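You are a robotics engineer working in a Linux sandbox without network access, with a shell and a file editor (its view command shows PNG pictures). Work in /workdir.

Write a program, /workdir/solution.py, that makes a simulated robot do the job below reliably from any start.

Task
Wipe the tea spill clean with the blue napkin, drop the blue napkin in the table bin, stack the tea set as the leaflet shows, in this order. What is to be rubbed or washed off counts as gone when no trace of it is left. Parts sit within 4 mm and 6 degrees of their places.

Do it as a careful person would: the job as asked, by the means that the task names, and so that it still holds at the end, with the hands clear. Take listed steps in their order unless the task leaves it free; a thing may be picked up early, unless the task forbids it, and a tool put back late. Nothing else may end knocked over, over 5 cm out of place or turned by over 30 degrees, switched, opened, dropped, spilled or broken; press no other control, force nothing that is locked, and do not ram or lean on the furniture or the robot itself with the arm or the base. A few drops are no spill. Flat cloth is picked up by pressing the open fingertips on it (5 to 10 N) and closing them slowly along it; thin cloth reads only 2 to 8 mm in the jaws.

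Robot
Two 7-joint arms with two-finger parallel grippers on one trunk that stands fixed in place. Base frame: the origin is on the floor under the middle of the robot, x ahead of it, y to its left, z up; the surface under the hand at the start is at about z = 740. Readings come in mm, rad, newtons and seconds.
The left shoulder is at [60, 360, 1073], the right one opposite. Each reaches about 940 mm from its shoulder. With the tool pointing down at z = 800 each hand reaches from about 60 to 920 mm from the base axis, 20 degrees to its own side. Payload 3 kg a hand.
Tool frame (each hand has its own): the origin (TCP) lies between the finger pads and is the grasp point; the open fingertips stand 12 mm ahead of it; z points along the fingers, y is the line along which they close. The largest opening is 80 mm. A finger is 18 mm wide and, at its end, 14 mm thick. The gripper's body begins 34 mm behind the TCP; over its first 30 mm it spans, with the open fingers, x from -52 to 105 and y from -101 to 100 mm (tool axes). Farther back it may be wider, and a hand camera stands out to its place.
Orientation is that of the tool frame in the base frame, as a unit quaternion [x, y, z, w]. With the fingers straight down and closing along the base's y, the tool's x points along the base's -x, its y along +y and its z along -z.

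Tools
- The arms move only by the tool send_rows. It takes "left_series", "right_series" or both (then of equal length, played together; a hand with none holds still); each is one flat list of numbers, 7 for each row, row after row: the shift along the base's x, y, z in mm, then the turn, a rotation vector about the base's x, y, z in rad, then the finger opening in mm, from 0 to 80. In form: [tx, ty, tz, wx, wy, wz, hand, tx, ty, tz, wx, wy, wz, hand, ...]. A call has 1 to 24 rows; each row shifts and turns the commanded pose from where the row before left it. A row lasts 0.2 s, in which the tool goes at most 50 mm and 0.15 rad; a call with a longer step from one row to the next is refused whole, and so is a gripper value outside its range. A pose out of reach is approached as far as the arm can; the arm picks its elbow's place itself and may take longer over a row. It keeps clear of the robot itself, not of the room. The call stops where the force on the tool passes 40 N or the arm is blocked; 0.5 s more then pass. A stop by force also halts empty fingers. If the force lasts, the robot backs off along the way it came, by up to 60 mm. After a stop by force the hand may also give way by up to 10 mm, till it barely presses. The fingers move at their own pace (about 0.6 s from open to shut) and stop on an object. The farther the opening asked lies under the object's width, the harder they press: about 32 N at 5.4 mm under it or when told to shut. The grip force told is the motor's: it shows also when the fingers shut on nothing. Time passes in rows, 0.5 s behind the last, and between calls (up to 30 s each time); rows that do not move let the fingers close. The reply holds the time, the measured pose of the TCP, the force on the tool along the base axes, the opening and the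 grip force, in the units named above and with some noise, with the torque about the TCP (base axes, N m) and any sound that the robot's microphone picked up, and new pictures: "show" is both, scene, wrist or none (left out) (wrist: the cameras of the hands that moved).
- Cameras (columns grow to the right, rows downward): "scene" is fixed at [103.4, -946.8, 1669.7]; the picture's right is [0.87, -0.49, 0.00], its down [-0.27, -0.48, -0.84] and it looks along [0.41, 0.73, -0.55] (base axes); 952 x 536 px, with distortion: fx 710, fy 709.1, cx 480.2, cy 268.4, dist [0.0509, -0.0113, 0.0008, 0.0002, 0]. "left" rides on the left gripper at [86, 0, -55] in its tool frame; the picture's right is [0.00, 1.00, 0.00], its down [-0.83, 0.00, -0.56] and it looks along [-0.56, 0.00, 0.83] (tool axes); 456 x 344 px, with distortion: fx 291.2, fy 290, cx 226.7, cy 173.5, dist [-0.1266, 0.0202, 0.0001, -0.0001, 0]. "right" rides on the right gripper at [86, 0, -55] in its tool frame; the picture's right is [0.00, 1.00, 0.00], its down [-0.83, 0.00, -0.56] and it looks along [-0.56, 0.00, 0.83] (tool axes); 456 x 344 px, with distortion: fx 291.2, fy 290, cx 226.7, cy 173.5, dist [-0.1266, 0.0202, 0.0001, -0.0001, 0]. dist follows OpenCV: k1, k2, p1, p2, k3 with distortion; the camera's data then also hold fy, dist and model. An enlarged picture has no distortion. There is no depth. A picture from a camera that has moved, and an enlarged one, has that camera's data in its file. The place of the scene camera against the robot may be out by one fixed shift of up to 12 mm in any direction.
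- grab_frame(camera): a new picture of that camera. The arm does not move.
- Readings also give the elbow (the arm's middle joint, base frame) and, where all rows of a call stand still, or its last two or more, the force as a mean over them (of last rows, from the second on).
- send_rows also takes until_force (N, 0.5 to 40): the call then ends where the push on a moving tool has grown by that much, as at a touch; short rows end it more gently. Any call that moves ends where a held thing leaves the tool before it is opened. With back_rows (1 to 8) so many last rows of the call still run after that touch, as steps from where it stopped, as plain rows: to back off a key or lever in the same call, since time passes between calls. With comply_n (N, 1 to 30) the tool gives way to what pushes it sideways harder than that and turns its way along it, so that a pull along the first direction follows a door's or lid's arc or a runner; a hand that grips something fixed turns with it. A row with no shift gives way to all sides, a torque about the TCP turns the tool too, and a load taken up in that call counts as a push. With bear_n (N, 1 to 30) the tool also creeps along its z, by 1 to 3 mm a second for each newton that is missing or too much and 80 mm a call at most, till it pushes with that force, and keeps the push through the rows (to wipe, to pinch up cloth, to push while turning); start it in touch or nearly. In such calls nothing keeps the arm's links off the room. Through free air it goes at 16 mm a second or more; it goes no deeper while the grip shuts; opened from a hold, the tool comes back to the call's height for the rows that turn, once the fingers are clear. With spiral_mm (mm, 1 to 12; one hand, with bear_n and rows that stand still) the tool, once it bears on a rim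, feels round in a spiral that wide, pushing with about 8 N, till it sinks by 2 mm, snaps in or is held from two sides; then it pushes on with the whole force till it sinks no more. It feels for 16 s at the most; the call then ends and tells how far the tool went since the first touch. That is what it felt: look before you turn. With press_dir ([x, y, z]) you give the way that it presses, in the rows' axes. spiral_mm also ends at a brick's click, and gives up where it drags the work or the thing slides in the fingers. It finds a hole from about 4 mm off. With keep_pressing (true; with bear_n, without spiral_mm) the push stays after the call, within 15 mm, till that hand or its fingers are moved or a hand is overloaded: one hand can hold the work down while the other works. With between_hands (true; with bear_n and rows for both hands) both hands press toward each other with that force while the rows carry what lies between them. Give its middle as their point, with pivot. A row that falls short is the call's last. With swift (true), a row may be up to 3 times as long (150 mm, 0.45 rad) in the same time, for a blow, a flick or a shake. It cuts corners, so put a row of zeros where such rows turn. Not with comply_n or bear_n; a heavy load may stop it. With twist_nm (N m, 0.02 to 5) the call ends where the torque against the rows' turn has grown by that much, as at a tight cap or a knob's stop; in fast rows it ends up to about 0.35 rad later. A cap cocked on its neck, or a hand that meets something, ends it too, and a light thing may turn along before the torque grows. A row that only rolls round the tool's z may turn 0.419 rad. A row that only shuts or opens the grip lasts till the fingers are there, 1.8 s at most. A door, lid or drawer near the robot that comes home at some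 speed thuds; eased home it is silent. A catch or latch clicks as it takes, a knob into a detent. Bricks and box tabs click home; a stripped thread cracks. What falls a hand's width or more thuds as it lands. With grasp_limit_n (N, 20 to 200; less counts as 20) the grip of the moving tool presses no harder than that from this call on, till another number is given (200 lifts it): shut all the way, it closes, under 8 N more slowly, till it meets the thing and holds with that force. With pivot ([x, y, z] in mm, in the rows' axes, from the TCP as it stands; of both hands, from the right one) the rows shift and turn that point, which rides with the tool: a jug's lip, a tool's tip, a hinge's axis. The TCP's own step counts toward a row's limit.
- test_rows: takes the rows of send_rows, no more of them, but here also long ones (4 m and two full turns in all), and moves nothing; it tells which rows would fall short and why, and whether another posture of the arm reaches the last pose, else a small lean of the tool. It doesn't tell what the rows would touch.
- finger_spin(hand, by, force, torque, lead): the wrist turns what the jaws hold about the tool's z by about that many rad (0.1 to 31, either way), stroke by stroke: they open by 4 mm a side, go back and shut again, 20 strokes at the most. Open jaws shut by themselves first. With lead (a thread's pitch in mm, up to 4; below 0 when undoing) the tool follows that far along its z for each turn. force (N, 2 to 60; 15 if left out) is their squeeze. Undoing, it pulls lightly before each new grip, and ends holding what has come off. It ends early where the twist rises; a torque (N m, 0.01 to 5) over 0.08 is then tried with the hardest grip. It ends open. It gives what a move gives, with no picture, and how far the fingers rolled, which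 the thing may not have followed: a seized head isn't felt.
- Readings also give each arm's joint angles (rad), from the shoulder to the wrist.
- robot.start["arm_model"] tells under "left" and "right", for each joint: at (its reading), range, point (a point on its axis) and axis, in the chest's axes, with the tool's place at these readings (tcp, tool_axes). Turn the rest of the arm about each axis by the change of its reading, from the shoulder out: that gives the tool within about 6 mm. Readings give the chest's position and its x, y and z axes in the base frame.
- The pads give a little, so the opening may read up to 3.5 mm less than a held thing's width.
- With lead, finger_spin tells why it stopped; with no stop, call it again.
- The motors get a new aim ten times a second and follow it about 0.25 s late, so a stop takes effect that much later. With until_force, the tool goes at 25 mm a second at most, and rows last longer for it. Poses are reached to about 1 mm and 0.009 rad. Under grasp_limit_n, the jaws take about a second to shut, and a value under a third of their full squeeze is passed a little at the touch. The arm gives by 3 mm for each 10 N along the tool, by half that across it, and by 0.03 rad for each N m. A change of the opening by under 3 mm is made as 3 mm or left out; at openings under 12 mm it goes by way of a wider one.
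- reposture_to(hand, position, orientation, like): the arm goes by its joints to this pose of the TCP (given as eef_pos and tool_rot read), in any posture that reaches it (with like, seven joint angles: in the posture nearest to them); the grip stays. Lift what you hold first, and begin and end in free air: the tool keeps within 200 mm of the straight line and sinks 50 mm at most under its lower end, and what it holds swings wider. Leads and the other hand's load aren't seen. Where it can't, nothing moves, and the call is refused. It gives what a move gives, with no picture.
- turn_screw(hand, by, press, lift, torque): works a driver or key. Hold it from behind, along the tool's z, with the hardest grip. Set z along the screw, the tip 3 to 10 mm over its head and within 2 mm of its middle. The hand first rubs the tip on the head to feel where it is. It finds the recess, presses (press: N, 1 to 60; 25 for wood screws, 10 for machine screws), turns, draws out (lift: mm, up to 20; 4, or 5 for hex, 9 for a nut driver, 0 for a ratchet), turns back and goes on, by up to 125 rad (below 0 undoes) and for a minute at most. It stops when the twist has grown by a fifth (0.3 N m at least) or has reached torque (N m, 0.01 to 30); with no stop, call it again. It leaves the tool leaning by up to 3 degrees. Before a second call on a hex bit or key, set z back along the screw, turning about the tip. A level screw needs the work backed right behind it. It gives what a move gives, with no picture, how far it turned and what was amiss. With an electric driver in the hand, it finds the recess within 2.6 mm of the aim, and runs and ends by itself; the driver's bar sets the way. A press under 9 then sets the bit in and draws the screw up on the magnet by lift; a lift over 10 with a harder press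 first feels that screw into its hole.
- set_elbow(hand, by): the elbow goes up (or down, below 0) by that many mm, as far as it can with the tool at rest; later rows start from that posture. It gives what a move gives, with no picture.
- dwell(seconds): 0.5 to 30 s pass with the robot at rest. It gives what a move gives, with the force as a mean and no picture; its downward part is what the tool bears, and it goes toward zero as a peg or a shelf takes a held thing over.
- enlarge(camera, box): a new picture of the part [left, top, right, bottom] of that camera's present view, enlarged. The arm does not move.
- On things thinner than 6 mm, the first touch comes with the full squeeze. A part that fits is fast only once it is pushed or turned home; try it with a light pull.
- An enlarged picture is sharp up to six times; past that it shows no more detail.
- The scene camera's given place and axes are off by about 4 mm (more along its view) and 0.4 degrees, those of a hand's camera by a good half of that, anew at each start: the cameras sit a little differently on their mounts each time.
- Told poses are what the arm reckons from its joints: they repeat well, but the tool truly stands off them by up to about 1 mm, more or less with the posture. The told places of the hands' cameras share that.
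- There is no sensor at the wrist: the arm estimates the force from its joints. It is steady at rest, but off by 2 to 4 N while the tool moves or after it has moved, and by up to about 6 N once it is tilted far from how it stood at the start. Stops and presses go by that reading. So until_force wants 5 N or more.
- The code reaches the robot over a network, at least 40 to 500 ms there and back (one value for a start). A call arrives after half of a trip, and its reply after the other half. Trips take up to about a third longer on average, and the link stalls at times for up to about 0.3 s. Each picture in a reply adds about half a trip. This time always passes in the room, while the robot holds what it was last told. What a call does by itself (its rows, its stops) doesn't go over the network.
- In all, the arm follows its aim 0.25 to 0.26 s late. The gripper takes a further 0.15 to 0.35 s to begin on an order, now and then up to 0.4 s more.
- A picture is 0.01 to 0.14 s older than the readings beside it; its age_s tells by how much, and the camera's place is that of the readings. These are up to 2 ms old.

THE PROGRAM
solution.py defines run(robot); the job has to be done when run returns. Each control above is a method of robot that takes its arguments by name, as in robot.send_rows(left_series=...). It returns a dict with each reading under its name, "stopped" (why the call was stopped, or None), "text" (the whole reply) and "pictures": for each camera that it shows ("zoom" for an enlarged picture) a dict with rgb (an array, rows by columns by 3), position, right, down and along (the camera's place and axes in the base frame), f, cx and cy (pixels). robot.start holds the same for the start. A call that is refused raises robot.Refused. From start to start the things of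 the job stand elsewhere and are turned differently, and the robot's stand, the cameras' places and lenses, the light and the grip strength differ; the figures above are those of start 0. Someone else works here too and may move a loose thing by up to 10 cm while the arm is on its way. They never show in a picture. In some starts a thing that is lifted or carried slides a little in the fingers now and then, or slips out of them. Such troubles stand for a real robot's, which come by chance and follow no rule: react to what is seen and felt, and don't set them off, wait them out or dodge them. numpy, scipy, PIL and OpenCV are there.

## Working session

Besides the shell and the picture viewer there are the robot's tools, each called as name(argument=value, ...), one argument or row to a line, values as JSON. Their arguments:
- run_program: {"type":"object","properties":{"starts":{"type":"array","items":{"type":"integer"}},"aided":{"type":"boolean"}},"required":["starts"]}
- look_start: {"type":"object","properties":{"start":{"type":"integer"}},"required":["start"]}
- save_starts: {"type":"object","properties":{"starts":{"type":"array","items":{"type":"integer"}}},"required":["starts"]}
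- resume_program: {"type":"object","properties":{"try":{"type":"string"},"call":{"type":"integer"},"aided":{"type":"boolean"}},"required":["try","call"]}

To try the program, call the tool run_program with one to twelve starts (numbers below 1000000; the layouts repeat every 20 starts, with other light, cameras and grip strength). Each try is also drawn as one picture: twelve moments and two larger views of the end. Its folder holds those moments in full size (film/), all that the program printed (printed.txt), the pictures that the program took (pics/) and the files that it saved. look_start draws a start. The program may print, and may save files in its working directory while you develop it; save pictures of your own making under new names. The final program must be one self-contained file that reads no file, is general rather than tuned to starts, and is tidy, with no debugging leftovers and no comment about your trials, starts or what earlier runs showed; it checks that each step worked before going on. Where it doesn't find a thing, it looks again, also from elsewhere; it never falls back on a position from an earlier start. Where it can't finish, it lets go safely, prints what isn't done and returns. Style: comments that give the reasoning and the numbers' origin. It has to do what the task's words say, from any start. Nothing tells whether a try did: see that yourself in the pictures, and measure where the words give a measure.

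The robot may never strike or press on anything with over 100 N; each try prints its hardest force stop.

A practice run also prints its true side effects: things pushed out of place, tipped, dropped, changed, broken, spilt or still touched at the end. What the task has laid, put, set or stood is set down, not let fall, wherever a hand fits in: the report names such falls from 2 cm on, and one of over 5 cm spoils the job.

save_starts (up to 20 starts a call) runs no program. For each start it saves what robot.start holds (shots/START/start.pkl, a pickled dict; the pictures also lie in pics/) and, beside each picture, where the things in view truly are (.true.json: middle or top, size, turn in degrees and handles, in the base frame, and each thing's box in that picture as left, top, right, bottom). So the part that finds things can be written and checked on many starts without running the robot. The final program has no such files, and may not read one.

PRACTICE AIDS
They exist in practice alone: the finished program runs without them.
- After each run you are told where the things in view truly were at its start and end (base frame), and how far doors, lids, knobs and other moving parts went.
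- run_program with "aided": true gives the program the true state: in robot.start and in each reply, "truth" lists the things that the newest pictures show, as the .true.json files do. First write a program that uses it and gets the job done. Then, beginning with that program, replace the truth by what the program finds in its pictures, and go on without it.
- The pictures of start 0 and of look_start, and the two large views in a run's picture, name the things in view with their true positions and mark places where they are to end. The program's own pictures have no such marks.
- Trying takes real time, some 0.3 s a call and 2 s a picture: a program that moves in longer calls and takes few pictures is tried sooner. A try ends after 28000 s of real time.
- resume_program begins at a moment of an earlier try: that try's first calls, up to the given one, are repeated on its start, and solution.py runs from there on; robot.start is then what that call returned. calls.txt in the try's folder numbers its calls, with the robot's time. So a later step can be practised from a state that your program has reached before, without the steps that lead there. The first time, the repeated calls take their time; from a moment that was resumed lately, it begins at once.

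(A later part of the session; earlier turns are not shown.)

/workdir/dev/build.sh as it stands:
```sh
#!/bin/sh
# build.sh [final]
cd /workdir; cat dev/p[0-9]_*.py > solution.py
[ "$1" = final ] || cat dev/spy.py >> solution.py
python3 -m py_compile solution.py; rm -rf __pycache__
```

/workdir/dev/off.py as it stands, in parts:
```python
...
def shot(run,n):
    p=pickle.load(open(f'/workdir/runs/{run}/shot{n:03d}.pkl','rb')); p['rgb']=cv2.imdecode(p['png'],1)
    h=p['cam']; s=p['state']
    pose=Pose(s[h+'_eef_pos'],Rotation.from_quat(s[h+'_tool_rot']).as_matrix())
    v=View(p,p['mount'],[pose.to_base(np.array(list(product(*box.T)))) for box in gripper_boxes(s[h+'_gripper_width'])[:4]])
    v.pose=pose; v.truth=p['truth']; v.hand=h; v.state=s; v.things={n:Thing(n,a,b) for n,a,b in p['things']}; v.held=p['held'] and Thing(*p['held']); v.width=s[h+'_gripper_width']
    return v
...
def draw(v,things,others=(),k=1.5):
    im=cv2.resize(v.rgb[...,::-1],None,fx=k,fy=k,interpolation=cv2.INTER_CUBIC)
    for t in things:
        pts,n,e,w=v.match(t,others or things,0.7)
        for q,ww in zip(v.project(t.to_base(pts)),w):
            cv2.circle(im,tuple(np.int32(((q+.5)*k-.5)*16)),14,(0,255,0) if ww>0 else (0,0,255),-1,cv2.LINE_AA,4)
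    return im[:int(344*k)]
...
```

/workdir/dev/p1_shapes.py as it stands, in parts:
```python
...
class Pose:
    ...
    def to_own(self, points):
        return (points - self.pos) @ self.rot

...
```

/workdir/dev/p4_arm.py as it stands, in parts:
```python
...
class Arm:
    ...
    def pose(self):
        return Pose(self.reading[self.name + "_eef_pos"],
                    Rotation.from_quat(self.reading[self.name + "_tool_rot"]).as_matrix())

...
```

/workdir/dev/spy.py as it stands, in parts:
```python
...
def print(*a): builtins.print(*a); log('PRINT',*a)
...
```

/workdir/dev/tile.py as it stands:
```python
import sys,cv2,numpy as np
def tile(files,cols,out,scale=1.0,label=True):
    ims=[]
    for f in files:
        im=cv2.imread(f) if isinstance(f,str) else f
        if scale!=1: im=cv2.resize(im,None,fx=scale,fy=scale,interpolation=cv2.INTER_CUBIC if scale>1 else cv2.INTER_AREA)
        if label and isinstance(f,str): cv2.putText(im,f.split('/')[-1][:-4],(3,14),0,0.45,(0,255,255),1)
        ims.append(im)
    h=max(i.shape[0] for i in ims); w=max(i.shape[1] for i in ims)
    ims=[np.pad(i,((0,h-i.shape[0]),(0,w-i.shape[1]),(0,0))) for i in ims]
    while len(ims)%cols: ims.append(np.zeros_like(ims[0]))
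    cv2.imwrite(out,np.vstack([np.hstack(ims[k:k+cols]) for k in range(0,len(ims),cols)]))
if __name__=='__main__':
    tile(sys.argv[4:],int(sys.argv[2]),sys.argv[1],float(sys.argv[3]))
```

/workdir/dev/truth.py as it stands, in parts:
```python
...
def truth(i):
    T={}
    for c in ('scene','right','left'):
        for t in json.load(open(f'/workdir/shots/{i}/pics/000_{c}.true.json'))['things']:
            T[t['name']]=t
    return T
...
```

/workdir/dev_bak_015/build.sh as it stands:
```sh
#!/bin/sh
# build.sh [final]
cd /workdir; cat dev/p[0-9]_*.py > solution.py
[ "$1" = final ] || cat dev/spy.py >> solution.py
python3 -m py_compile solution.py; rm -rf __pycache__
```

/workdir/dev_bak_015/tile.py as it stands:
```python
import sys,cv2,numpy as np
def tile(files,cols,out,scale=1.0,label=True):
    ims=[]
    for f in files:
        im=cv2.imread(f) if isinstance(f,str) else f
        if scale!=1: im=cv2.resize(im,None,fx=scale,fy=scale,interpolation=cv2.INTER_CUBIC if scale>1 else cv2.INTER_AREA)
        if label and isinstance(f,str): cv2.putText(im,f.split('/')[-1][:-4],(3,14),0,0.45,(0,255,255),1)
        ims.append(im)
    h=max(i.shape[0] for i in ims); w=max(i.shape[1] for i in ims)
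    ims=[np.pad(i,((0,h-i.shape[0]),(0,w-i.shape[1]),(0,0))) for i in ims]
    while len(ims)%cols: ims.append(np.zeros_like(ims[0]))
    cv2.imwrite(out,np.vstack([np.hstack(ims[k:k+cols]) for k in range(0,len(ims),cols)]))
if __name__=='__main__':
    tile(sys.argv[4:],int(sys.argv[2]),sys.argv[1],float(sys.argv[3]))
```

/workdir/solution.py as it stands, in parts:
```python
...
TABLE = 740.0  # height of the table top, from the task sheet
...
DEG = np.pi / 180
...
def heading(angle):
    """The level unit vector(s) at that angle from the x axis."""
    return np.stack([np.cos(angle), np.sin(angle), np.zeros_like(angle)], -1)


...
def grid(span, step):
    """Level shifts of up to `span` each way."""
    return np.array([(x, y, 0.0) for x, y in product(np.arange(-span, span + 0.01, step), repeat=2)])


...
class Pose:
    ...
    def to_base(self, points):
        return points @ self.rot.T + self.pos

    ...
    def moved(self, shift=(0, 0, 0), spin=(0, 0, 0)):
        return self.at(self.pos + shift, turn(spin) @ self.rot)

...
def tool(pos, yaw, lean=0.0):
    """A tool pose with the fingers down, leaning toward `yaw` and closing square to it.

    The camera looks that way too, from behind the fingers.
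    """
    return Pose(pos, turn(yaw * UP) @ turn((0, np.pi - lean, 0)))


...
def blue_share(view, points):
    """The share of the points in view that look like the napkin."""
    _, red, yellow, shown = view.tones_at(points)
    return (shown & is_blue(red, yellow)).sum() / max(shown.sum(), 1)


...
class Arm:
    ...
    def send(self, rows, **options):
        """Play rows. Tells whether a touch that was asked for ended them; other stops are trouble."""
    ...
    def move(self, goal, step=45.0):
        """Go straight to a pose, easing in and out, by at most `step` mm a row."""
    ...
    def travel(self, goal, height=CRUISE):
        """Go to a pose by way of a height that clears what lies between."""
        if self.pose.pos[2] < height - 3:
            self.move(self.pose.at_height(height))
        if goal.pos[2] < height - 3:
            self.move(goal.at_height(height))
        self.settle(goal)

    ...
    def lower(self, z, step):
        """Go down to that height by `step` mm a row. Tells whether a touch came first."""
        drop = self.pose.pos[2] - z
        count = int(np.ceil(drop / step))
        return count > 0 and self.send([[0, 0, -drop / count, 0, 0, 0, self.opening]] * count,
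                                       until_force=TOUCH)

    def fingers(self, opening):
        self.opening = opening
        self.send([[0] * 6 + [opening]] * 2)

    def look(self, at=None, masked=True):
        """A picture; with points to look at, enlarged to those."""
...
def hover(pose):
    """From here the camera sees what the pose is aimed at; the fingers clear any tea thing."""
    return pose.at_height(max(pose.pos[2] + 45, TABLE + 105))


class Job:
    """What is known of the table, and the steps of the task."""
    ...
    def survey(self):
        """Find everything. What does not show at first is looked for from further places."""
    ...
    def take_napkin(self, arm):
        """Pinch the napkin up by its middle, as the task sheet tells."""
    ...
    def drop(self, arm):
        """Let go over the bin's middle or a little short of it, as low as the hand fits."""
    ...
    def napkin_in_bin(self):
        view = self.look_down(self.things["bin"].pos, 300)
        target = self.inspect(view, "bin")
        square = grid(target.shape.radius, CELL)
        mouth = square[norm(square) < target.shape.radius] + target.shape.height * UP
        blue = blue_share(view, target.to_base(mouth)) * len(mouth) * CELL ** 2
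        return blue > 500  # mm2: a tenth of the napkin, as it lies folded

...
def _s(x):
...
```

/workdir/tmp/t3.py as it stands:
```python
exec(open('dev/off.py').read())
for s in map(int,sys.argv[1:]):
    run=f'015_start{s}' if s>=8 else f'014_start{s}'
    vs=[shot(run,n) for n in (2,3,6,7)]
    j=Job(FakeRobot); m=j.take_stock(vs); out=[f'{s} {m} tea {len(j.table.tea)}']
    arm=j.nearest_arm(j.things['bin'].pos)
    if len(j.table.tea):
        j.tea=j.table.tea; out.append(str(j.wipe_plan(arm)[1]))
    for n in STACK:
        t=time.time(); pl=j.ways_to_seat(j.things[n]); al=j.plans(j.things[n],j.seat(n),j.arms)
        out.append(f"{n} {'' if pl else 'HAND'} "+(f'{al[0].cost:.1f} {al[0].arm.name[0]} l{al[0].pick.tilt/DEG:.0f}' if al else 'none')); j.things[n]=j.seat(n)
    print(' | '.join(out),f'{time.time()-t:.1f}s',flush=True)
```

```bash
cd /workdir && ls runs/014_start0 | head -20 | tr '\n' ' '; ls runs/013_start0 | head -12 | tr '\n' ' '; sed -i "s/f'014_start{s}'/f'013_start{s}'/; s/out.append(str(j.wipe_plan(arm)\[1\]))/out.append(str(j.wipe_plan(arm)[1])+str(np.ptp(j.tea,axis=0)[:2])+'%.0f'%cKDTree(j.tea[:,:2]).query(j.things['block'].skin[:,:2])[0].min())/" tmp/t3.py; (python3 tmp/t3.py 0 1 2 3 4 5 6  > tmp/o1 &  python3 tmp/t3.py 7 8 9 14 16 19 > tmp/o2; wait); cat tmp/o1 tmp/o2; grep -h "= [0-9]*pts" runs/015_start{9,10,11,12,14,15,16,17,18,19}/log.txt | cut -c1-110 | grep -v " 0pts"
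```

```text
calls.txt film film.png log.txt pics printed.txt shot000.pkl shot001.pkl shot002.pkl solution.py calls.txt film film.png log.txt pics printed.txt shot000.pkl shot001.pkl shot002.pkl shot003.pkl shot004.pkl shot005.pkl 0 [] tea 142 | ['cup'][30. 20.]106 | cup  2.1 l l7 | teapot  4.2 r l14 | strainer  5.8 r l14 | lid  0.6 l l7 0.6s
1 [] tea 131 | ['cup'][30. 18.]106 | cup  1.8 r l7 | teapot  2.9 r l7 | strainer  3.6 r l7 | lid  1.4 l l7 0.7s
2 [] tea 0 | cup  0.7 r l7 | teapot  0.6 r l7 | strainer  2.7 r l7 | lid  0.6 r l7 0.7s
3 [] tea 0 | cup  0.5 l l0 | teapot HAND 6.9 l l21 | strainer  2.1 l l0 | lid  0.0 l l0 0.9s
4 [] tea 139 | ['cup'][30. 20.]105 | cup  1.8 l l7 | teapot  2.2 r l7 | strainer  4.3 r l7 | lid  1.3 l l7 0.7s
5 [] tea 133 | ['cup'][32. 18.]107 | cup  2.0 l l7 | teapot HAND 8.2 r l21 | strainer  3.9 l l7 | lid  1.1 l l7 0.5s
6 [] tea 140 | ['cup'][30. 20.]105 | cup  1.1 l l7 | teapot  3.6 r l14 | strainer  4.5 l l7 | lid  0.6 l l7 0.8s
7 [] tea 124 | ['cup'][26. 20.]105 | cup  3.0 l l7 | teapot  3.8 r l7 | strainer  4.4 r l7 | lid  1.8 l l7 0.6s
8 [] tea 0 | cup  1.1 r l7 | teapot  1.0 r l7 | strainer  2.8 r l7 | lid  0.8 r l7 0.7s
9 [] tea 126 | ['cup'][26. 20.]104 | cup  1.0 l l7 | teapot  3.3 r l7 | strainer  3.7 r l7 | lid  1.7 r l7 0.7s
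14 [] tea 18 | ['cup', 'block'][18.  4.]32 | cup  1.5 l l0 | teapot  1.2 l l0 | strainer HAND 12.5 r l28 | lid  0.0 l l0 0.9s
16 [] tea 134 | ['cup', 'block'][28. 20.]34 | cup  1.2 r l0 | teapot  0.5 r l0 | strainer  2.1 r l0 | lid  0.1 r l0 1.2s
19 [] tea 151 | ['cup', 'block'][32. 22.]37 | cup  1.0 r l0 | teapot  0.9 r l0 | strainer  2.1 r l0 | lid  0.0 r l0 1.1s
 30   45.4     = 2889pts [611.3  65.2 740. ]..[648.3 100.2 740. ]  cpu 0.1
 74  127.6     = 3047pts [610.7  64.5 740. ]..[648.2 107.5 740. ]  cpu 0.1
 30   36.7     = 2861pts [611.  215.8 740. ]..[647.  251.3 740. ]  cpu 0.1
 30   33.5     = 2935pts [610.4 213.1 740. ]..[646.9 250.1 740. ]  cpu 0.1
 70   86.0     = 2989pts [610.4 212.9 740. ]..[647.4 250.4 740. ]  cpu 0.1
111  174.5     = 3012pts [611.8 164.6 740. ]..[649.3 202.1 740. ]  cpu 0.1
 30   47.9     = 509pts [611.5 213.3 740. ]..[644.5 222.3 740. ]  cpu 0.1
 75  133.4     = 504pts [612.1 213.6 740. ]..[644.1 222.6 740. ]  cpu 0.1
115  207.4     = 2929pts [610.8 213.7 740. ]..[647.8 249.2 740. ]  cpu 0.1
 30   38.5     = 3042pts [610.3  15.1 740. ]..[648.3  58.1 740. ]  cpu 0.1
 30   37.6     = 2931pts [612.3 112.9 740. ]..[649.3 148.9 740. ]  cpu 0.1
 72   94.7     = 2911pts [611.7 112.9 740. ]..[648.7 148.4 740. ]  cpu 0.1
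116  163.9     = 2953pts [611.5 113.1 740. ]..[648.5 148.6 740. ]  cpu 0.1
136  189.4     = 2948pts [611.4 113.2 740. ]..[648.9 148.7 740. ]  cpu 0.1
156  213.8     = 2949pts [611.8 113.2 740. ]..[648.8 149.2 740. ]  cpu 0.1
176  239.3     = 2945pts [611.3 113.3 740. ]..[648.8 148.8 740. ]  cpu 0.1
102  151.1     = 2994pts [610.3 214.7 740. ]..[647.3 252.2 740. ]  cpu 0.1
 30   35.2     = 2931pts [610.8 113.5 740. ]..[647.8 149.  740. ]  cpu 0.1
 75  104.9     = 2925pts [611.1 113.6 740. ]..[648.1 149.1 740. ]  cpu 0.1
 30   42.4     = 2957pts [610.9 114.  740. ]..[647.9 150.  740. ]  cpu 0.1
 71  106.1     = 2967pts [610.7 114.6 740. ]..[647.7 151.6 740. ]  cpu 0.1
 91  136.3     = 2959pts [610.9 114.1 740. ]..[647.9 150.1 740. ]  cpu 0.1
111  167.8     = 2976pts [610.3 114.  740. ]..[647.8 150.  740. ]  cpu 0.1
132  199.2     = 2975pts [610.2 114.5 740. ]..[647.7 151.5 740. ]  cpu 0.1
```

run_program(
  starts=[8,11,13,14,16,19,2,3,0,5,1,4],
  aided=true,
)

```text
start 8: the program ran to its end; ended at 553 s after 373 calls; force stops 0; side effects: none; picture: runs/016_start8/film.png
truly, at the start (base frame, mm): blue napkin middle [645.0, 125.0, 759.0], its own corners [[578.0, 161.0, 750.0], [607.0, 59.0, 752.0], [712.0, 89.0, 751.0], [684.0, 191.0, 751.0]], 100% lying open; table bin top [803.0, 211.0, 744.0], turned 4.0 degrees; square trivet middle [803.0, -81.0, 743.0], turned 81.0 degrees; tea cup middle [619.0, -10.0, 773.0], turned -30.0 degrees; teapot middle [797.0, -300.0, 777.0], turned -27.0 degrees; tea strainer middle [595.0, -352.0, 771.0], turned -80.0 degrees; teapot lid middle [655.0, -147.0, 756.0], turned 7.0 degrees; table bin middle [803.0, 211.0, 790.0], turned 4.0 degrees
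truly, at the end (base frame, mm): blue napkin middle [804.0, 208.0, 754.0], its own corners [[755.0, 236.0, 756.0], [786.0, 186.0, 777.0], [848.0, 203.0, 777.0], [820.0, 250.0, 765.0]], 43% lying open; table bin top [803.0, 211.0, 744.0], turned 4.0 degrees; square trivet middle [803.0, -81.0, 743.0], turned 81.0 degrees; tea cup middle [800.0, -97.0, 780.0], turned -99.0 degrees; teapot middle [804.0, -79.0, 841.0], turned -99.0 degrees; tea strainer middle [803.0, -80.0, 857.0], turned -60.0 degrees; teapot lid middle [802.0, -79.0, 897.0], turned -3.0 degrees
Trying to put the napkin's block back: stopped in row 1 (right hand): the held thing left the tool; the commanded pose is now the measured one
Done.

start 11: the program ran to its end; ended at 437 s after 288 calls; force stops 0; side effects: none; picture: runs/016_start11/film.png
truly, at the start (base frame, mm): blue napkin middle [771.0, 269.0, 759.0], its own corners [[755.0, 343.0, 750.0], [696.0, 256.0, 752.0], [787.0, 195.0, 751.0], [846.0, 282.0, 751.0]], 100% lying open; tea spill middle [630.0, 225.0, 740.0], turned 0.0 degrees; square trivet middle [789.0, 98.0, 743.0], turned -98.0 degrees; tea cup middle [606.0, 140.0, 773.0], turned -30.0 degrees; teapot middle [778.0, -112.0, 777.0], turned 125.0 degrees; tea strainer middle [613.0, -196.0, 771.0], turned 158.0 degrees; teapot lid middle [612.0, -19.0, 756.0], turned -8.0 degrees
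truly, at the end (base frame, mm): square trivet middle [789.0, 98.0, 743.0], turned -98.0 degrees; tea cup middle [785.0, 82.0, 780.0], turned -98.0 degrees; teapot middle [788.0, 100.0, 841.0], turned -97.0 degrees; tea strainer middle [788.0, 97.0, 857.0], turned 180.0 degrees; teapot lid middle [787.0, 96.0, 897.0], turned 14.0 degrees
Trying to wipe the spill: the cup is not where it should be
Trying to stack the tea set: the cup does not show in the fingers
Done.

start 13: the program ran to its end; ended at 328 s after 220 calls; force stops 0; side effects: none; picture: runs/016_start13/film.png
truly, at the start (base frame, mm): blue napkin middle [615.0, 104.0, 759.0], its own corners [[540.0, 116.0, 750.0], [599.0, 29.0, 752.0], [690.0, 91.0, 751.0], [631.0, 178.0, 751.0]], 100% lying open; table bin top [832.0, 212.0, 744.0], turned -17.0 degrees; square trivet middle [789.0, -3.0, 743.0], turned -92.0 degrees; tea cup middle [614.0, -27.0, 773.0], turned -103.0 degrees; teapot middle [757.0, -323.0, 777.0], turned -80.0 degrees; tea strainer middle [736.0, -140.0, 771.0], turned -162.0 degrees; teapot lid middle [606.0, -193.0, 756.0], turned -26.0 degrees; napkin rest middle [615.0, 104.0, 751.0], turned -56.0 degrees; table bin middle [832.0, 212.0, 790.0], turned -17.0 degrees
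truly, at the end (base frame, mm): blue napkin middle [615.0, 104.0, 759.0], its own corners [[540.0, 116.0, 750.0], [599.0, 29.0, 752.0], [690.0, 91.0, 750.0], [631.0, 178.0, 751.0]], 100% lying open; table bin top [832.0, 212.0, 744.0], turned -17.0 degrees; square trivet middle [789.0, -3.0, 743.0], turned -92.0 degrees; tea cup middle [578.0, -535.0, 773.0], turned -102.0 degrees; teapot middle [757.0, -323.0, 777.0], turned -80.0 degrees; tea strainer middle [736.0, -140.0, 771.0], turned -162.0 degrees; teapot lid middle [606.0, -193.0, 756.0], turned -26.0 degrees
Trying to wipe the spill: no way to move the block
Trying to wipe the spill: no way to move the block
Trying to wipe the spill: no way to move the block
Trying to wipe the spill: no way to move the block
Not done: wipe the spill; drop the napkin in the bin; put the napkin's block back; stack the tea set

start 14: the program ran to its end; ended at 476 s after 242 calls; force stops 0; side effects: none; picture: runs/016_start14/film.png
truly, at the start (base frame, mm): blue napkin middle [656.0, 274.0, 759.0], its own corners [[610.0, 334.0, 750.0], [594.0, 230.0, 752.0], [702.0, 213.0, 751.0], [719.0, 317.0, 751.0]], 100% lying open; tea spill middle [630.0, 225.0, 740.0], turned 0.0 degrees; square trivet middle [773.0, 135.0, 743.0], turned -87.0 degrees; tea cup middle [630.0, 130.0, 773.0], turned 89.0 degrees; teapot middle [704.0, -57.0, 777.0], turned 98.0 degrees; tea strainer middle [802.0, -202.0, 771.0], turned -10.0 degrees; teapot lid middle [598.0, -6.0, 756.0], turned -1.0 degrees
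truly, at the end (base frame, mm): blue napkin middle [654.0, 243.0, 756.0], its own corners [[616.0, 217.0, 745.0], [673.0, 215.0, 780.0], [703.0, 240.0, 764.0], [610.0, 261.0, 775.0]], 29% lying open; table bin top [839.0, 354.0, 744.0], turned -25.0 degrees; square trivet middle [773.0, 135.0, 743.0], turned -87.0 degrees; tea cup middle [581.0, -124.0, 773.0], turned 89.0 degrees; teapot middle [704.0, -57.0, 777.0], turned 98.0 degrees; tea strainer middle [802.0, -202.0, 771.0], turned -10.0 degrees; teapot lid middle [598.0, -6.0, 756.0], turned -1.0 degrees
Trying to drop the napkin in the bin: the napkin is not in the bin
Trying to put the napkin's block back: the block is not where it should be
Trying to put the napkin's block back: can't see the block
Trying to put the napkin's block back: can't see the block
Trying to put the napkin's block back: can't see the block
Not done: put the napkin's block back; stack the tea set

start 16: the program ran to its end; ended at 497 s after 326 calls; force stops 0; side effects: none; picture: runs/016_start16/film.png
truly, at the start (base frame, mm): blue napkin middle [709.0, 162.0, 759.0], its own corners [[638.0, 188.0, 750.0], [681.0, 91.0, 752.0], [781.0, 136.0, 751.0], [739.0, 233.0, 751.0]], 100% lying open; tea spill middle [630.0, 125.0, 740.0], turned 0.0 degrees; square trivet middle [750.0, -40.0, 743.0], turned 87.0 degrees; tea cup middle [575.0, 100.0, 773.0], turned 121.0 degrees; teapot middle [734.0, -284.0, 777.0], turned 145.0 degrees; tea strainer middle [578.0, -254.0, 771.0], turned -38.0 degrees; teapot lid middle [603.0, -58.0, 756.0], turned -83.0 degrees; napkin rest middle [709.0, 162.0, 751.0], turned -66.0 degrees; table bin middle [896.0, 277.0, 790.0], turned -3.0 degrees
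truly, at the end (base frame, mm): blue napkin middle [875.0, 270.0, 751.0], its own corners [[841.0, 220.0, 748.0], [923.0, 246.0, 755.0], [902.0, 318.0, 756.0], [831.0, 302.0, 753.0]], 54% lying open; square trivet middle [750.0, -40.0, 743.0], turned 87.0 degrees; tea cup middle [748.0, -56.0, 780.0], turned -93.0 degrees; teapot middle [748.0, -37.0, 841.0], turned -93.0 degrees; teapot lid middle [750.0, -39.0, 897.0], turned -101.0 degrees
Trying to stack the tea set: the cup is not where it should be
Done.

start 19: the program ran to its end; ended at 569 s after 331 calls; force stops 0; side effects: none; picture: runs/016_start19/film.png
truly, at the start (base frame, mm): blue napkin middle [713.0, 172.0, 759.0], its own corners [[650.0, 213.0, 750.0], [669.0, 110.0, 752.0], [777.0, 130.0, 751.0], [758.0, 234.0, 751.0]], 100% lying open; tea spill middle [630.0, 125.0, 740.0], turned 0.0 degrees; square trivet middle [748.0, -64.0, 743.0], turned -178.0 degrees; tea cup middle [585.0, 88.0, 773.0], turned 82.0 degrees; teapot middle [748.0, -273.0, 777.0], turned 38.0 degrees; tea strainer middle [593.0, -267.0, 771.0], turned -128.0 degrees; teapot lid middle [587.0, -114.0, 756.0], turned -29.0 degrees
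truly, at the end (base frame, mm): square trivet middle [748.0, -64.0, 743.0], turned -178.0 degrees; tea cup middle [747.0, -81.0, 780.0], turned -89.0 degrees; teapot middle [746.0, -62.0, 841.0], turned -88.0 degrees
Trying to put the napkin's block back: stopped in row 7 (left hand): the held thing left the tool; the commanded pose is now the measured one
Done.

start 2: the program ran to its end; ended at 484 s after 311 calls; force stops 0; side effects: none; picture: runs/016_start2/film.png
truly, at the start (base frame, mm): blue napkin middle [621.0, 52.0, 759.0], its own corners [[553.0, 87.0, 750.0], [583.0, -14.0, 752.0], [688.0, 18.0, 751.0], [658.0, 118.0, 751.0]], 100% lying open; table bin top [907.0, 181.0, 744.0], turned -7.0 degrees; square trivet middle [776.0, -53.0, 743.0], turned 179.0 degrees; tea cup middle [606.0, -80.0, 773.0], turned -53.0 degrees; teapot middle [789.0, -254.0, 777.0], turned -99.0 degrees; tea strainer middle [612.0, -343.0, 771.0], turned -14.0 degrees; teapot lid middle [669.0, -245.0, 756.0], turned -5.0 degrees
truly, at the end (base frame, mm): blue napkin middle [882.0, 195.0, 751.0], its own corners [[835.0, 156.0, 746.0], [923.0, 160.0, 752.0], [916.0, 236.0, 745.0], [840.0, 227.0, 747.0]], 51% lying open; table bin top [907.0, 181.0, 744.0], turned -7.0 degrees; square trivet middle [776.0, -53.0, 743.0], turned 179.0 degrees; tea cup middle [775.0, -71.0, 780.0], turned -91.0 degrees; teapot middle [776.0, -52.0, 841.0], turned -91.0 degrees; tea strainer middle [776.0, -53.0, 857.0], turned 19.0 degrees; teapot lid middle [777.0, -54.0, 897.0], turned 9.0 degrees
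Trying to stack the tea set: the strainer is not where it should be
Done.

start 3: the program ran to its end; ended at 389 s after 251 calls; force stops 0; side effects: none; picture: runs/016_start3/film.png
truly, at the start (base frame, mm): blue napkin middle [645.0, 365.0, 759.0], its own corners [[590.0, 417.0, 750.0], [590.0, 312.0, 752.0], [700.0, 312.0, 751.0], [700.0, 418.0, 751.0]], 100% lying open; table bin top [923.0, 371.0, 744.0], turned -7.0 degrees; square trivet middle [785.0, 119.0, 743.0], turned 98.0 degrees; tea cup middle [617.0, 214.0, 773.0], turned 170.0 degrees; teapot middle [731.0, -148.0, 777.0], turned -63.0 degrees; tea strainer middle [597.0, -85.0, 771.0], turned -103.0 degrees; teapot lid middle [616.0, 53.0, 756.0], turned 13.0 degrees; white caddy lid middle [840.0, -430.0, 747.0], turned 0.0 degrees
truly, at the end (base frame, mm): blue napkin middle [899.0, 379.0, 750.0], its own corners [[852.0, 335.0, 744.0], [930.0, 337.0, 744.0], [959.0, 409.0, 744.0], [867.0, 428.0, 744.0]], 63% lying open; table bin top [923.0, 371.0, 744.0], turned -7.0 degrees; square trivet middle [784.0, 119.0, 743.0], turned 98.0 degrees; tea cup middle [785.0, 102.0, 780.0], turned -82.0 degrees; teapot middle [783.0, 120.0, 841.0], turned -81.0 degrees; tea strainer middle [785.0, 119.0, 857.0], turned -80.0 degrees; teapot lid middle [784.0, 120.0, 897.0], turned 21.0 degrees; napkin rest middle [645.0, 365.0, 751.0], turned -90.0 degrees
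Done.

start 0: the program ran to its end; ended at 396 s after 263 calls; force stops 0; side effects: none; picture: runs/016_start0/film.png
truly, at the start (base frame, mm): blue napkin middle [645.0, 265.0, 759.0], its own corners [[590.0, 317.0, 750.0], [590.0, 212.0, 752.0], [700.0, 212.0, 751.0], [700.0, 318.0, 751.0]], 100% lying open; tea spill middle [630.0, 125.0, 740.0], turned 0.0 degrees; square trivet middle [785.0, 57.0, 743.0], turned -95.0 degrees; tea cup middle [609.0, 20.0, 773.0], turned 61.0 degrees; teapot middle [774.0, -150.0, 777.0], turned -5.0 degrees; tea strainer middle [712.0, -309.0, 771.0], turned -23.0 degrees; teapot lid middle [554.0, -153.0, 756.0], turned 137.0 degrees
truly, at the end (base frame, mm): square trivet middle [786.0, 56.0, 743.0], turned -95.0 degrees; tea cup middle [782.0, 39.0, 780.0], turned -95.0 degrees; teapot middle [785.0, 59.0, 841.0], turned -95.0 degrees; tea strainer middle [785.0, 56.0, 857.0], turned 1.0 degrees; teapot lid middle [784.0, 55.0, 897.0], turned 162.0 degrees
Done.

start 5: the program ran to its end; ended at 505 s after 286 calls; force stops 0; side effects: none; picture: runs/016_start5/film.png
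truly, at the start (base frame, mm): blue napkin middle [645.0, 315.0, 759.0], its own corners [[590.0, 367.0, 750.0], [590.0, 262.0, 752.0], [700.0, 262.0, 751.0], [700.0, 368.0, 751.0]], 100% lying open; tea spill middle [630.0, 175.0, 740.0], turned 0.0 degrees; square trivet middle [803.0, 68.0, 743.0], turned -81.0 degrees; tea cup middle [611.0, 121.0, 773.0], turned -11.0 degrees; teapot middle [733.0, -135.0, 777.0], turned 58.0 degrees; tea strainer middle [583.0, -243.0, 771.0], turned -44.0 degrees; teapot lid middle [581.0, -35.0, 756.0], turned -12.0 degrees
truly, at the end (base frame, mm): square trivet middle [803.0, 67.0, 743.0], turned -81.0 degrees; tea cup middle [805.0, 50.0, 780.0], turned -81.0 degrees; teapot middle [802.0, 68.0, 841.0], turned -81.0 degrees; tea strainer middle [803.0, 66.0, 857.0], turned -21.0 degrees; teapot lid middle [803.0, 67.0, 897.0], turned 11.0 degrees; napkin rest middle [645.0, 315.0, 751.0], turned -90.0 degrees
Trying to stack the tea set: the strainer is not where it should be
Done.

start 1: the program ran to its end; ended at 401 s after 239 calls; force stops 0; side effects: none; picture: runs/016_start1/film.png
truly, at the start (base frame, mm): blue napkin middle [645.0, 265.0, 759.0], its own corners [[590.0, 317.0, 750.0], [590.0, 212.0, 752.0], [700.0, 212.0, 751.0], [700.0, 318.0, 751.0]], 100% lying open; tea spill middle [630.0, 125.0, 740.0], turned 0.0 degrees; square trivet middle [780.0, 3.0, 743.0], turned -86.0 degrees; tea cup middle [600.0, 9.0, 773.0], turned -44.0 degrees; teapot middle [752.0, -239.0, 777.0], turned 119.0 degrees; tea strainer middle [594.0, -258.0, 771.0], turned 7.0 degrees; teapot lid middle [609.0, -140.0, 756.0], turned -31.0 degrees
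truly, at the end (base frame, mm): square trivet middle [780.0, 3.0, 743.0], turned -86.0 degrees; tea cup middle [781.0, -13.0, 780.0], turned -86.0 degrees; teapot middle [779.0, 6.0, 841.0], turned -86.0 degrees; tea strainer middle [780.0, 3.0, 857.0], turned 27.0 degrees; teapot lid middle [780.0, 3.0, 897.0], turned -12.0 degrees
Done.

start 4: the program ran to its end; ended at 530 s after 307 calls; force stops 0; side effects: none; picture: runs/016_start4/film.png
truly, at the start (base frame, mm): blue napkin middle [645.0, 265.0, 759.0], its own corners [[590.0, 317.0, 750.0], [590.0, 212.0, 752.0], [700.0, 212.0, 751.0], [700.0, 318.0, 751.0]], 100% lying open; tea spill middle [630.0, 125.0, 740.0], turned 0.0 degrees; square trivet middle [783.0, 15.0, 743.0], turned -93.0 degrees; tea cup middle [607.0, 18.0, 773.0], turned -55.0 degrees; teapot middle [780.0, -174.0, 777.0], turned -102.0 degrees; tea strainer middle [588.0, -304.0, 771.0], turned 51.0 degrees; teapot lid middle [603.0, -133.0, 756.0], turned -36.0 degrees
truly, at the end (base frame, mm): blue napkin middle [924.0, 250.0, 752.0], its own corners [[869.0, 217.0, 744.0], [943.0, 201.0, 747.0], [992.0, 264.0, 766.0], [900.0, 299.0, 744.0]], 61% lying open; square trivet middle [783.0, 15.0, 743.0], turned -93.0 degrees; tea cup middle [782.0, -2.0, 780.0], turned -93.0 degrees; teapot middle [782.0, 17.0, 841.0], turned -92.0 degrees; tea strainer middle [783.0, 14.0, 857.0], turned 64.0 degrees; teapot lid middle [784.0, 15.0, 897.0], turned -22.0 degrees
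Trying to stack the tea set: stopped in row 5 (left hand): the held thing left the tool; the commanded pose is now the measured one
Trying to stack the tea set: the fingers read 0.0 mm, so they don't hold the lid
Done.
```

```bash
cd /workdir && grep -v "   \. w" runs/016_start14/log.txt | sed -n '/set_aside block/,/put_block_back/p' | sed 's/ cpu.*//; s/  */ /g; s/ t0.0//; s/\.0\b//g' | grep -v "^ \(bin\|trivet\|teapot\|strainer\|lid\|cup\)\[" | cut -c1-170 | head -110
```

```text
 75 130.4 set_aside block [629.1 217.6 740. ] left
 75 130.4 free_spots block[656.4 271.8 740. ] y170.6 [656.4 271.8 740. ] [629.1 217.6 740. ]
 75 130.4 = [128] 
 75 130.4 shift block [128] (left)
 75 130.4 choose [7]
 76 130.4 = cost 0.1 left [656.4 271.8 757. ] y-9 l0 -> [620. 360. 757.] y-9 l0 
 76 130.4 take left block [656.4 271.8 757. ] y-9 l0
 80 137.4 measure #16 napkin
 80 137.4 = True napkin[656.3 272.5 740. ] y170.7 sup 0.84 true [656. 274.] z759 yaw None tilt None
 83 142.5 lower 756.97 4
 84 145.1 truth moved blue napkin [656, 274, 759] -> [656, 273, 756] None None
 84 145.1 = False [656.3 273.3 757. ] F[1.9, 1.7, 2.5]
 85 147.7 truth moved blue napkin [656, 273, 756] -> [656, 274, 760] None None
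 85 147.7 = w 46.9 intool [-0.1 -0. 17.4]
 85 147.7 lift left block[620. 360. 740.] y170.6
 86 149.6 truth moved blue napkin [656, 274, 760] -> [656, 274, 842] None None
 86 149.6 see_load left
 86 149.6 = 0 #16 block[656.4 273.4 822.1] y170.7 w 46.9
 86 149.6 set_down left block[620. 360. 740.] y170.6
 87 151.8 truth moved blue napkin [656, 274, 842] -> [620, 360, 842] None None
 88 153 lower 765.43 3
 89 158.8 truth moved blue napkin [619, 361, 842] -> [620, 361, 771] None None
 90 159.9 = False [619.7 360.7 765.8] F[3.1, 0.8, 0.3]
 90 159.9 lower 756.43 1.50
 91 162.3 truth moved blue napkin [620, 361, 768] -> [620, 361, 760] None None
 91 162.3 = False [619.6 360.6 756.9] F[3.1, 1.7, 0.7]
 91 162.3 let_go left
 92 164.1 truth moved blue napkin [620, 361, 760] -> [619, 359, 756] None None
 94 168 = left 
 94 168 survey
109 192 take_stock (#17, #18, #19, #20)
109 192 = () draped True tea 132pts [616. 216. 740.]..[644. 236. 740.]
 block[620. 360. 740.] y170.6
 napkin[620. 360. 740.] y170.6 true [619. 359.] z757 yaw None tilt None
109 192 tea_near [629.1 217.6 740. ]
109 192 look_down [629.1 217.6 740. ] 220 64pts [559.1 147.6 740. ]..[699.1 287.6 740. ]
115 203.4 = #21 
115 203.4 = 2921pts [611.1 213.1 740. ]..[648.1 248.6 740. ] 
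115 203.4 wipe_plan left
115 203.4 = (6.02, ()) 
115 203.4 take_napkin left
119 212.5 measure #22 napkin
119 212.5 = False napkin[620. 360. 740.] y170.6 sup 0.14 true [619. 359.] z757 yaw None tilt None
122 218 lower 746.00 2.50
123 220.9 = True [620.3 360.4 775.8] F[1.1, 2.6, -1.2]
124 229.9 truth moved blue napkin [619, 358, 759] -> [618, 362, 772] None None
125 232.3 = w 2.3
125 232.3 rub left
125 232.3 wipe_plan left
125 232.3 = (6.02, ()) 
129 243.7 lower 766.00 5
130 247.9 = False [599.4 200.8 766.8] F[1.7, 0.8, 0.1]
130 247.9 lower 746.00 2.50
131 250.6 = True [599.3 201.1 753.8] F[1.7, 1.8, 0.7]
135 269.9 = w 2.3
135 269.9 tea_near [629.4 224.1 740. ]
135 269.9 look_down [629.4 224.1 740. ] 220 64pts [559.4 154.1 740. ]..[699.4 294.1 740. ]
142 283.4 = #23 
142 283.4 = 0pts 
142 283.4 discard
142 283.4 drop left
147 299.7 let_go left
148 301.6 truth moved blue napkin [840, 349, 856] -> [819, 318, 851] None None
149 303.6 truth moved blue napkin [819, 318, 851] -> [819, 318, 897] None None
150 305 napkin_in_bin
150 305 look_down [839.8 350.7 740. ] 300
151 306.8 truth moved blue napkin [819, 318, 896] -> [818, 318, 952] None None
152 309.4 truth moved blue napkin [818, 318, 952] -> [827, 312, 1030] None None
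154 310.7 = #24 
154 310.7 measure #24 bin
154 310.7 = True bin[838.2 351.9 741.1] y0 sup 0.82 true [839. 354.] z[740, 840] yaw -25 tilt 0
154 310.7 = False 
154 310.7 PRINT Trying to drop the napkin in the bin: the napkin is not in the bin
154 310.7 make_safe
154 310.7 survey
155 314.4 truth moved blue napkin [827, 312, 1030] -> [578, 61, 1070] None None
158 318.8 truth moved blue napkin [578, 62, 1070] -> [577, 282, 1070] None None
161 323.3 truth moved blue napkin [577, 281, 1070] -> [417, 481, 1064] None None
168 333.5 take_stock (#25, #26, #27, #28)
168 333.5 = () draped False tea 0pts 
 block[620. 360. 740.] y170.6 true [619. 362.] z[740, 762] yaw -99 tilt 0
 napkin[981.3 3.1 740. ] y6.5 true [418. 482.] z1063 yaw None tilt None
168 333.5 discard
168 333.5 napkin_in_bin
168 333.5 look_down [838.2 351.9 741.1] 300
171 342.3 truth moved blue napkin [418, 482, 1063] -> [828, 314, 1031] None None
173 343.5 = #29 
173 343.5 measure #29 bin
173 343.5 = True bin[838.3 352.1 740.9] y0 sup 0.79 true [839. 354.] z[740, 840] yaw -25 tilt 0
173 343.5 = True 
173 343.5 put_block_back
```

View /workdir/runs/016_start14/film.png

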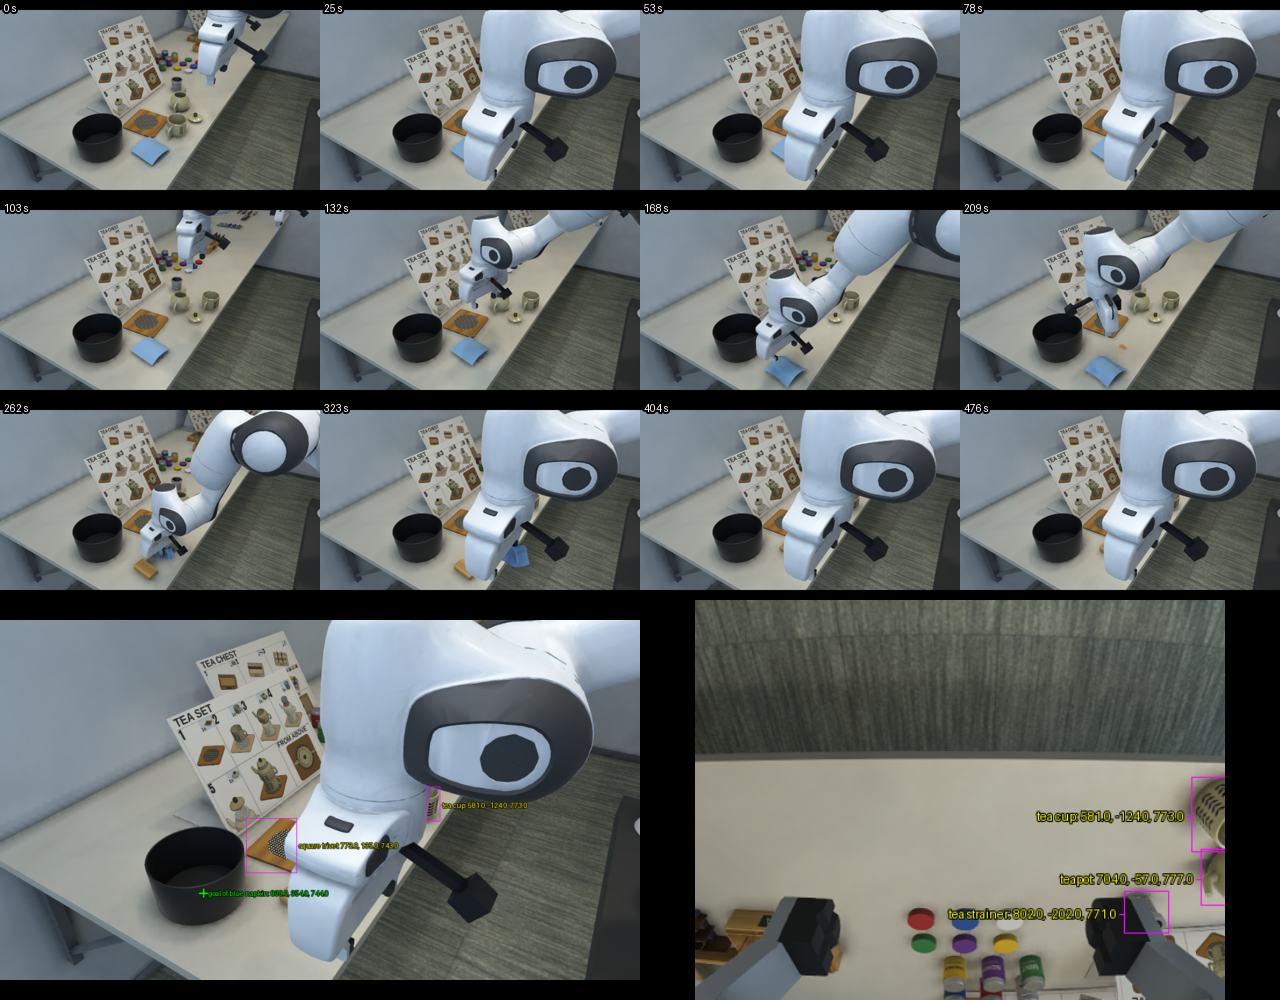

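```bash
cd /workdir && cat > tmp/t2.py <<'E'
exec(open('/workdir/dev/off.py').read())
ims=[draw(shot('016_start14',n),[],k=1.3) for n in (22,24,25,29)]
cv2.imwrite('/workdir/tmp/a.png',np.vstack([np.hstack(ims[:2]),np.hstack(ims[2:])]))
v=shot('016_start14',24); print(v.pose.to_own(np.array(v.truth['blue napkin']['own_corners'])), v.pose.to_own(np.array(v.truth['blue napkin']['centre'])))
E
python3 tmp/t2.py; grep -v "   \. w" runs/016_start14/log.txt | sed -n '/put_block_back/,/PRINT/p' | sed 's/ cpu.*//; s/  */ /g; s/ t0.0//; s/\.0\b//g' | cut -c1-170 | head -40
```

```text
[[ 12.5 -78.4  32.6]
 [-32.  -54.4 -39.4]
 [-47.3  -3.4  13.8]
 [ 44.1 -37.   34.8]] [ -7.8 -39.    9.7]
173 343.5 put_block_back
173 343.5 block_is_home
173 343.5 = False 
173 343.5 shift block (block[656.4 271.8 740. ] y170.6) (left, right)
173 343.5 choose [7]
174 343.5 = cost 0.1 left [620. 360. 757.] y-9 l0 -> [656.4 271.8 757. ] y-9 l0 
174 343.5 take left block [620. 360. 757.] y-9 l0
175 347.1 truth moved blue napkin [826, 313, 1032] -> [622, 320, 950] None None
176 349.1 truth moved blue napkin [622, 320, 950] -> [623, 322, 836] None None
178 350.4 measure #30 block
178 350.4 = True block[619.9 360.2 738.4] y170 sup 0.73 true [619. 362.] z[740, 762] yaw -99 tilt 0
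180 354.3 truth moved blue napkin [622, 320, 835] -> [617, 325, 768] None None
181 355.4 lower 755.37 4
182 357.8 truth moved blue napkin [617, 325, 768] -> [615, 325, 755] None None
182 357.8 = False [620. 360. 755.3] F[3.2, 1.7, 2.1]
183 364 truth moved blue napkin [615, 325, 755] -> [617, 333, 756] None None
183 364 = w 46.6 intool [ 0. 0. 17.3]
183 364 lift left block[656.4 271.8 740. ] y170.6
184 365.9 truth moved blue napkin [617, 333, 756] -> [617, 333, 841] None None
184 365.9 see_load left
184 365.9 = 0 #30 block[619.8 360.4 824. ] y170 t0.1 w 46.6 true [619. 362.] z[825, 848] yaw -98 tilt 0
184 365.9 set_down left block[656.4 271.8 740. ] y170.6
185 368.1 truth moved blue napkin [617, 333, 841] -> [655, 245, 840] None None
186 369.3 lower 765.33 3
187 375.1 truth moved blue napkin [654, 244, 841] -> [655, 244, 771] None None
188 376.4 truth moved blue napkin [655, 244, 771] -> [654, 244, 765] None None
188 376.4 = False [656.2 271.5 765.2] F[1.5, 2.2, 0.8]
188 376.4 lower 756.33 1.50
189 378.6 truth moved blue napkin [654, 244, 765] -> [654, 245, 756] None None
189 378.6 = False [656. 271.6 756. ] F[0.8, 1.4, 0.3]
189 378.6 let_go left
192 384.5 = left 
193 384.5 measure #31 block
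193 384.5 = False block[656.4 271.8 740. ] y170.6 sup 0.49 true [656. 274.] z[740, 762] yaw -98 tilt 0
193 384.5 PRINT Trying to put the napkin's block back: the block is not where it should be
208 409.4 put_block_back
208 409.4 block_is_home
208 409.4 PRINT Trying to put the napkin's block back: can't see the block
224 439.6 put_block_back
224 439.6 block_is_home
```

View /workdir/tmp/a.png

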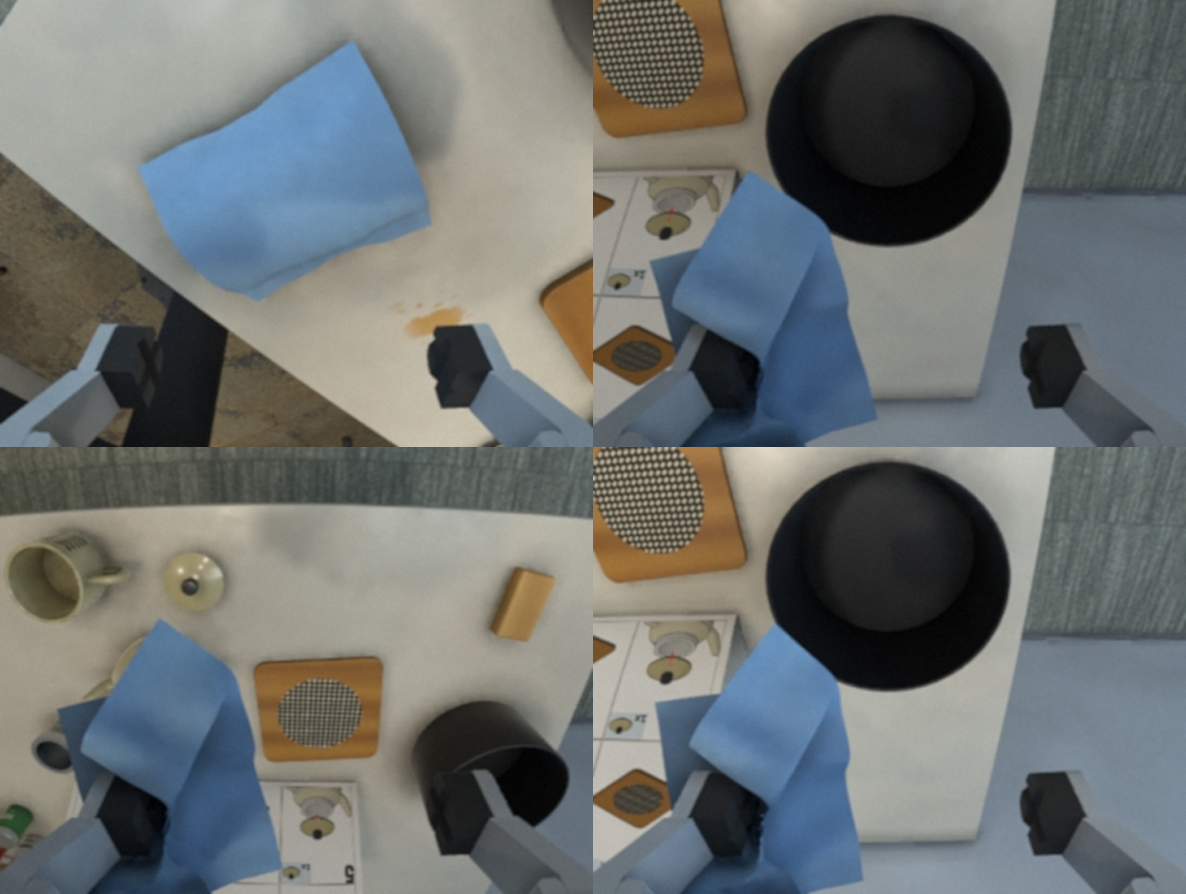

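```bash
cd /workdir && sed -n 143,151p runs/016_start14/calls.txt; cat > tmp/exp.py <<'E'

def _run(robot):
    job=Job(robot); arm=job.arms[0]; arm.opening=0
    def tell(tag):
        arm.look(); t=_T['blue napkin']; builtins.print(tag,arm.width,t['centre'],arm.pose.to_own(np.array(t['centre'])).round())
    builtins.print(_s(arm.pose)); tell('start')
    arm.fingers(80); tell('open')
    arm.fingers(0); tell('shut')
    arm.fingers(80); tell('open')
    arm.send([[0,0,60,0,0,0,80],[0,0,-45,0,0,0,80],[0,0,60,0,0,0,80],[0,0,-60,0,0,0,80],[0,0,60,0,0,0,80],[0,0,-60,0,0,0,80],[0,0,0,0,0,0,80]],swift=True); tell('shake')
    arm.fingers(0); tell('shut')
    arm.fingers(80); tell('open')
E
dev/build.sh; cat tmp/exp.py >> solution.py
```

```text
143 290.0 s send_rows
144 291.1 s send_rows
145 295.7 s send_rows
146 296.9 s send_rows
147 299.7 s send_rows
148 301.6 s send_rows
149 303.6 s send_rows
150 305.0 s send_rows
151 306.8 s send_rows
```

resume_program(
  try="016_start14",
  call=147,
  aided=true,
)

```text
start 14: the program ran to its end; ended at 319 s after 13 calls; force stops 0; side effects: blue napkin is still touched; picture: runs/017_start14/film.png
truly, at the start (base frame, mm): blue napkin middle [656.0, 274.0, 759.0], its own corners [[610.0, 334.0, 750.0], [594.0, 230.0, 752.0], [702.0, 213.0, 751.0], [719.0, 317.0, 751.0]], 100% lying open; tea spill middle [630.0, 225.0, 740.0], turned 0.0 degrees; square trivet middle [773.0, 135.0, 743.0], turned -87.0 degrees; tea cup middle [630.0, 130.0, 773.0], turned 89.0 degrees; teapot middle [704.0, -57.0, 777.0], turned 98.0 degrees; tea strainer middle [802.0, -202.0, 771.0], turned -10.0 degrees; teapot lid middle [598.0, -6.0, 756.0], turned -1.0 degrees
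truly, at the end (base frame, mm): blue napkin middle [818.0, 319.0, 867.0], its own corners [[785.0, 292.0, 838.0], [820.0, 292.0, 916.0], [869.0, 334.0, 867.0], [781.0, 358.0, 849.0]], 35% lying open; table bin top [839.0, 354.0, 744.0], turned -25.0 degrees; square trivet middle [773.0, 135.0, 743.0], turned -87.0 degrees; tea cup middle [581.0, -124.0, 773.0], turned 89.0 degrees; teapot middle [704.0, -57.0, 777.0], turned 98.0 degrees; tea strainer middle [802.0, -202.0, 771.0], turned -10.0 degrees; teapot lid middle [598.0, -6.0, 756.0], turned -1.0 degrees; table bin middle [839.0, 354.0, 790.0], turned -25.0 degrees; napkin rest middle [619.0, 362.0, 751.0], turned -99.0 degrees; leaflet middle [989.0, -18.0, 873.0], turned -91.0 degrees
[840.1 350.9 860.6] y-45 l7
start 2.3 [840.0, 349.0, 856.0] [-1. -1.  5.]
open 79.9 [819.0, 318.0, 852.0] [ -7. -38.  10.]
shut 2.0 [845.0, 346.0, 852.0] [-6.  0.  9.]
open 79.6 [819.0, 319.0, 852.0] [ -6. -37.  10.]
shake 79.6 [818.0, 319.0, 867.0] [ -6. -38.   9.]
shut 2.1 [845.0, 346.0, 867.0] [-6.  1.  9.]
open 80.0 [818.0, 319.0, 867.0] [ -6. -38.   9.]
```

```bash
cd /workdir && cat > tmp/exp.py <<'E'

def _run(robot):
    job=Job(robot); arm=job.arms[0]; arm.opening=0
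    def tell(tag):
        v=arm.look(); t=_T['blue napkin']
        sh=[round(blue_share(v,arm.pose.to_base(grid(24,2)+(0,s*(arm.width/2+5),12))),2) for s in (-1,1)]
        builtins.print(tag,arm.width,t['centre'],arm.pose.to_own(np.array(t['centre'])).round(),sh,arm.reading['left_contact_force'],arm.pose.pos)
    arm.fingers(80); arm.move(hover(arm.pose),15); tell('open')
    arm.fingers(0); tell('shut')
    side=-1
    pose=tool((600,190,754),0); pose=pose.moved(spin=side*15*DEG*heading(0.))
    arm.travel(hover(pose)); tell('hover')
    arm.lower(TABLE+26,5); arm.lower(TABLE+6,2.5); tell('down')
    step=5*side*pose.rot[:,1]; arm.opening=80
    arm.send([[0]*7]*2+[[*step,0,0,0,o] for o in range(10,81,10)]+[[0]*6+[80]]*2,bear_n=12); tell('pulled')
    arm.move(hover(arm.pose),15); tell('up')
    job.survey(); 
    job.take_napkin(arm); tell('taken'); job.drop(arm); tell('dropped'); builtins.print(job.napkin_in_bin())
E
dev/build.sh; cat tmp/exp.py >> solution.py
```

```text
(no output)
```

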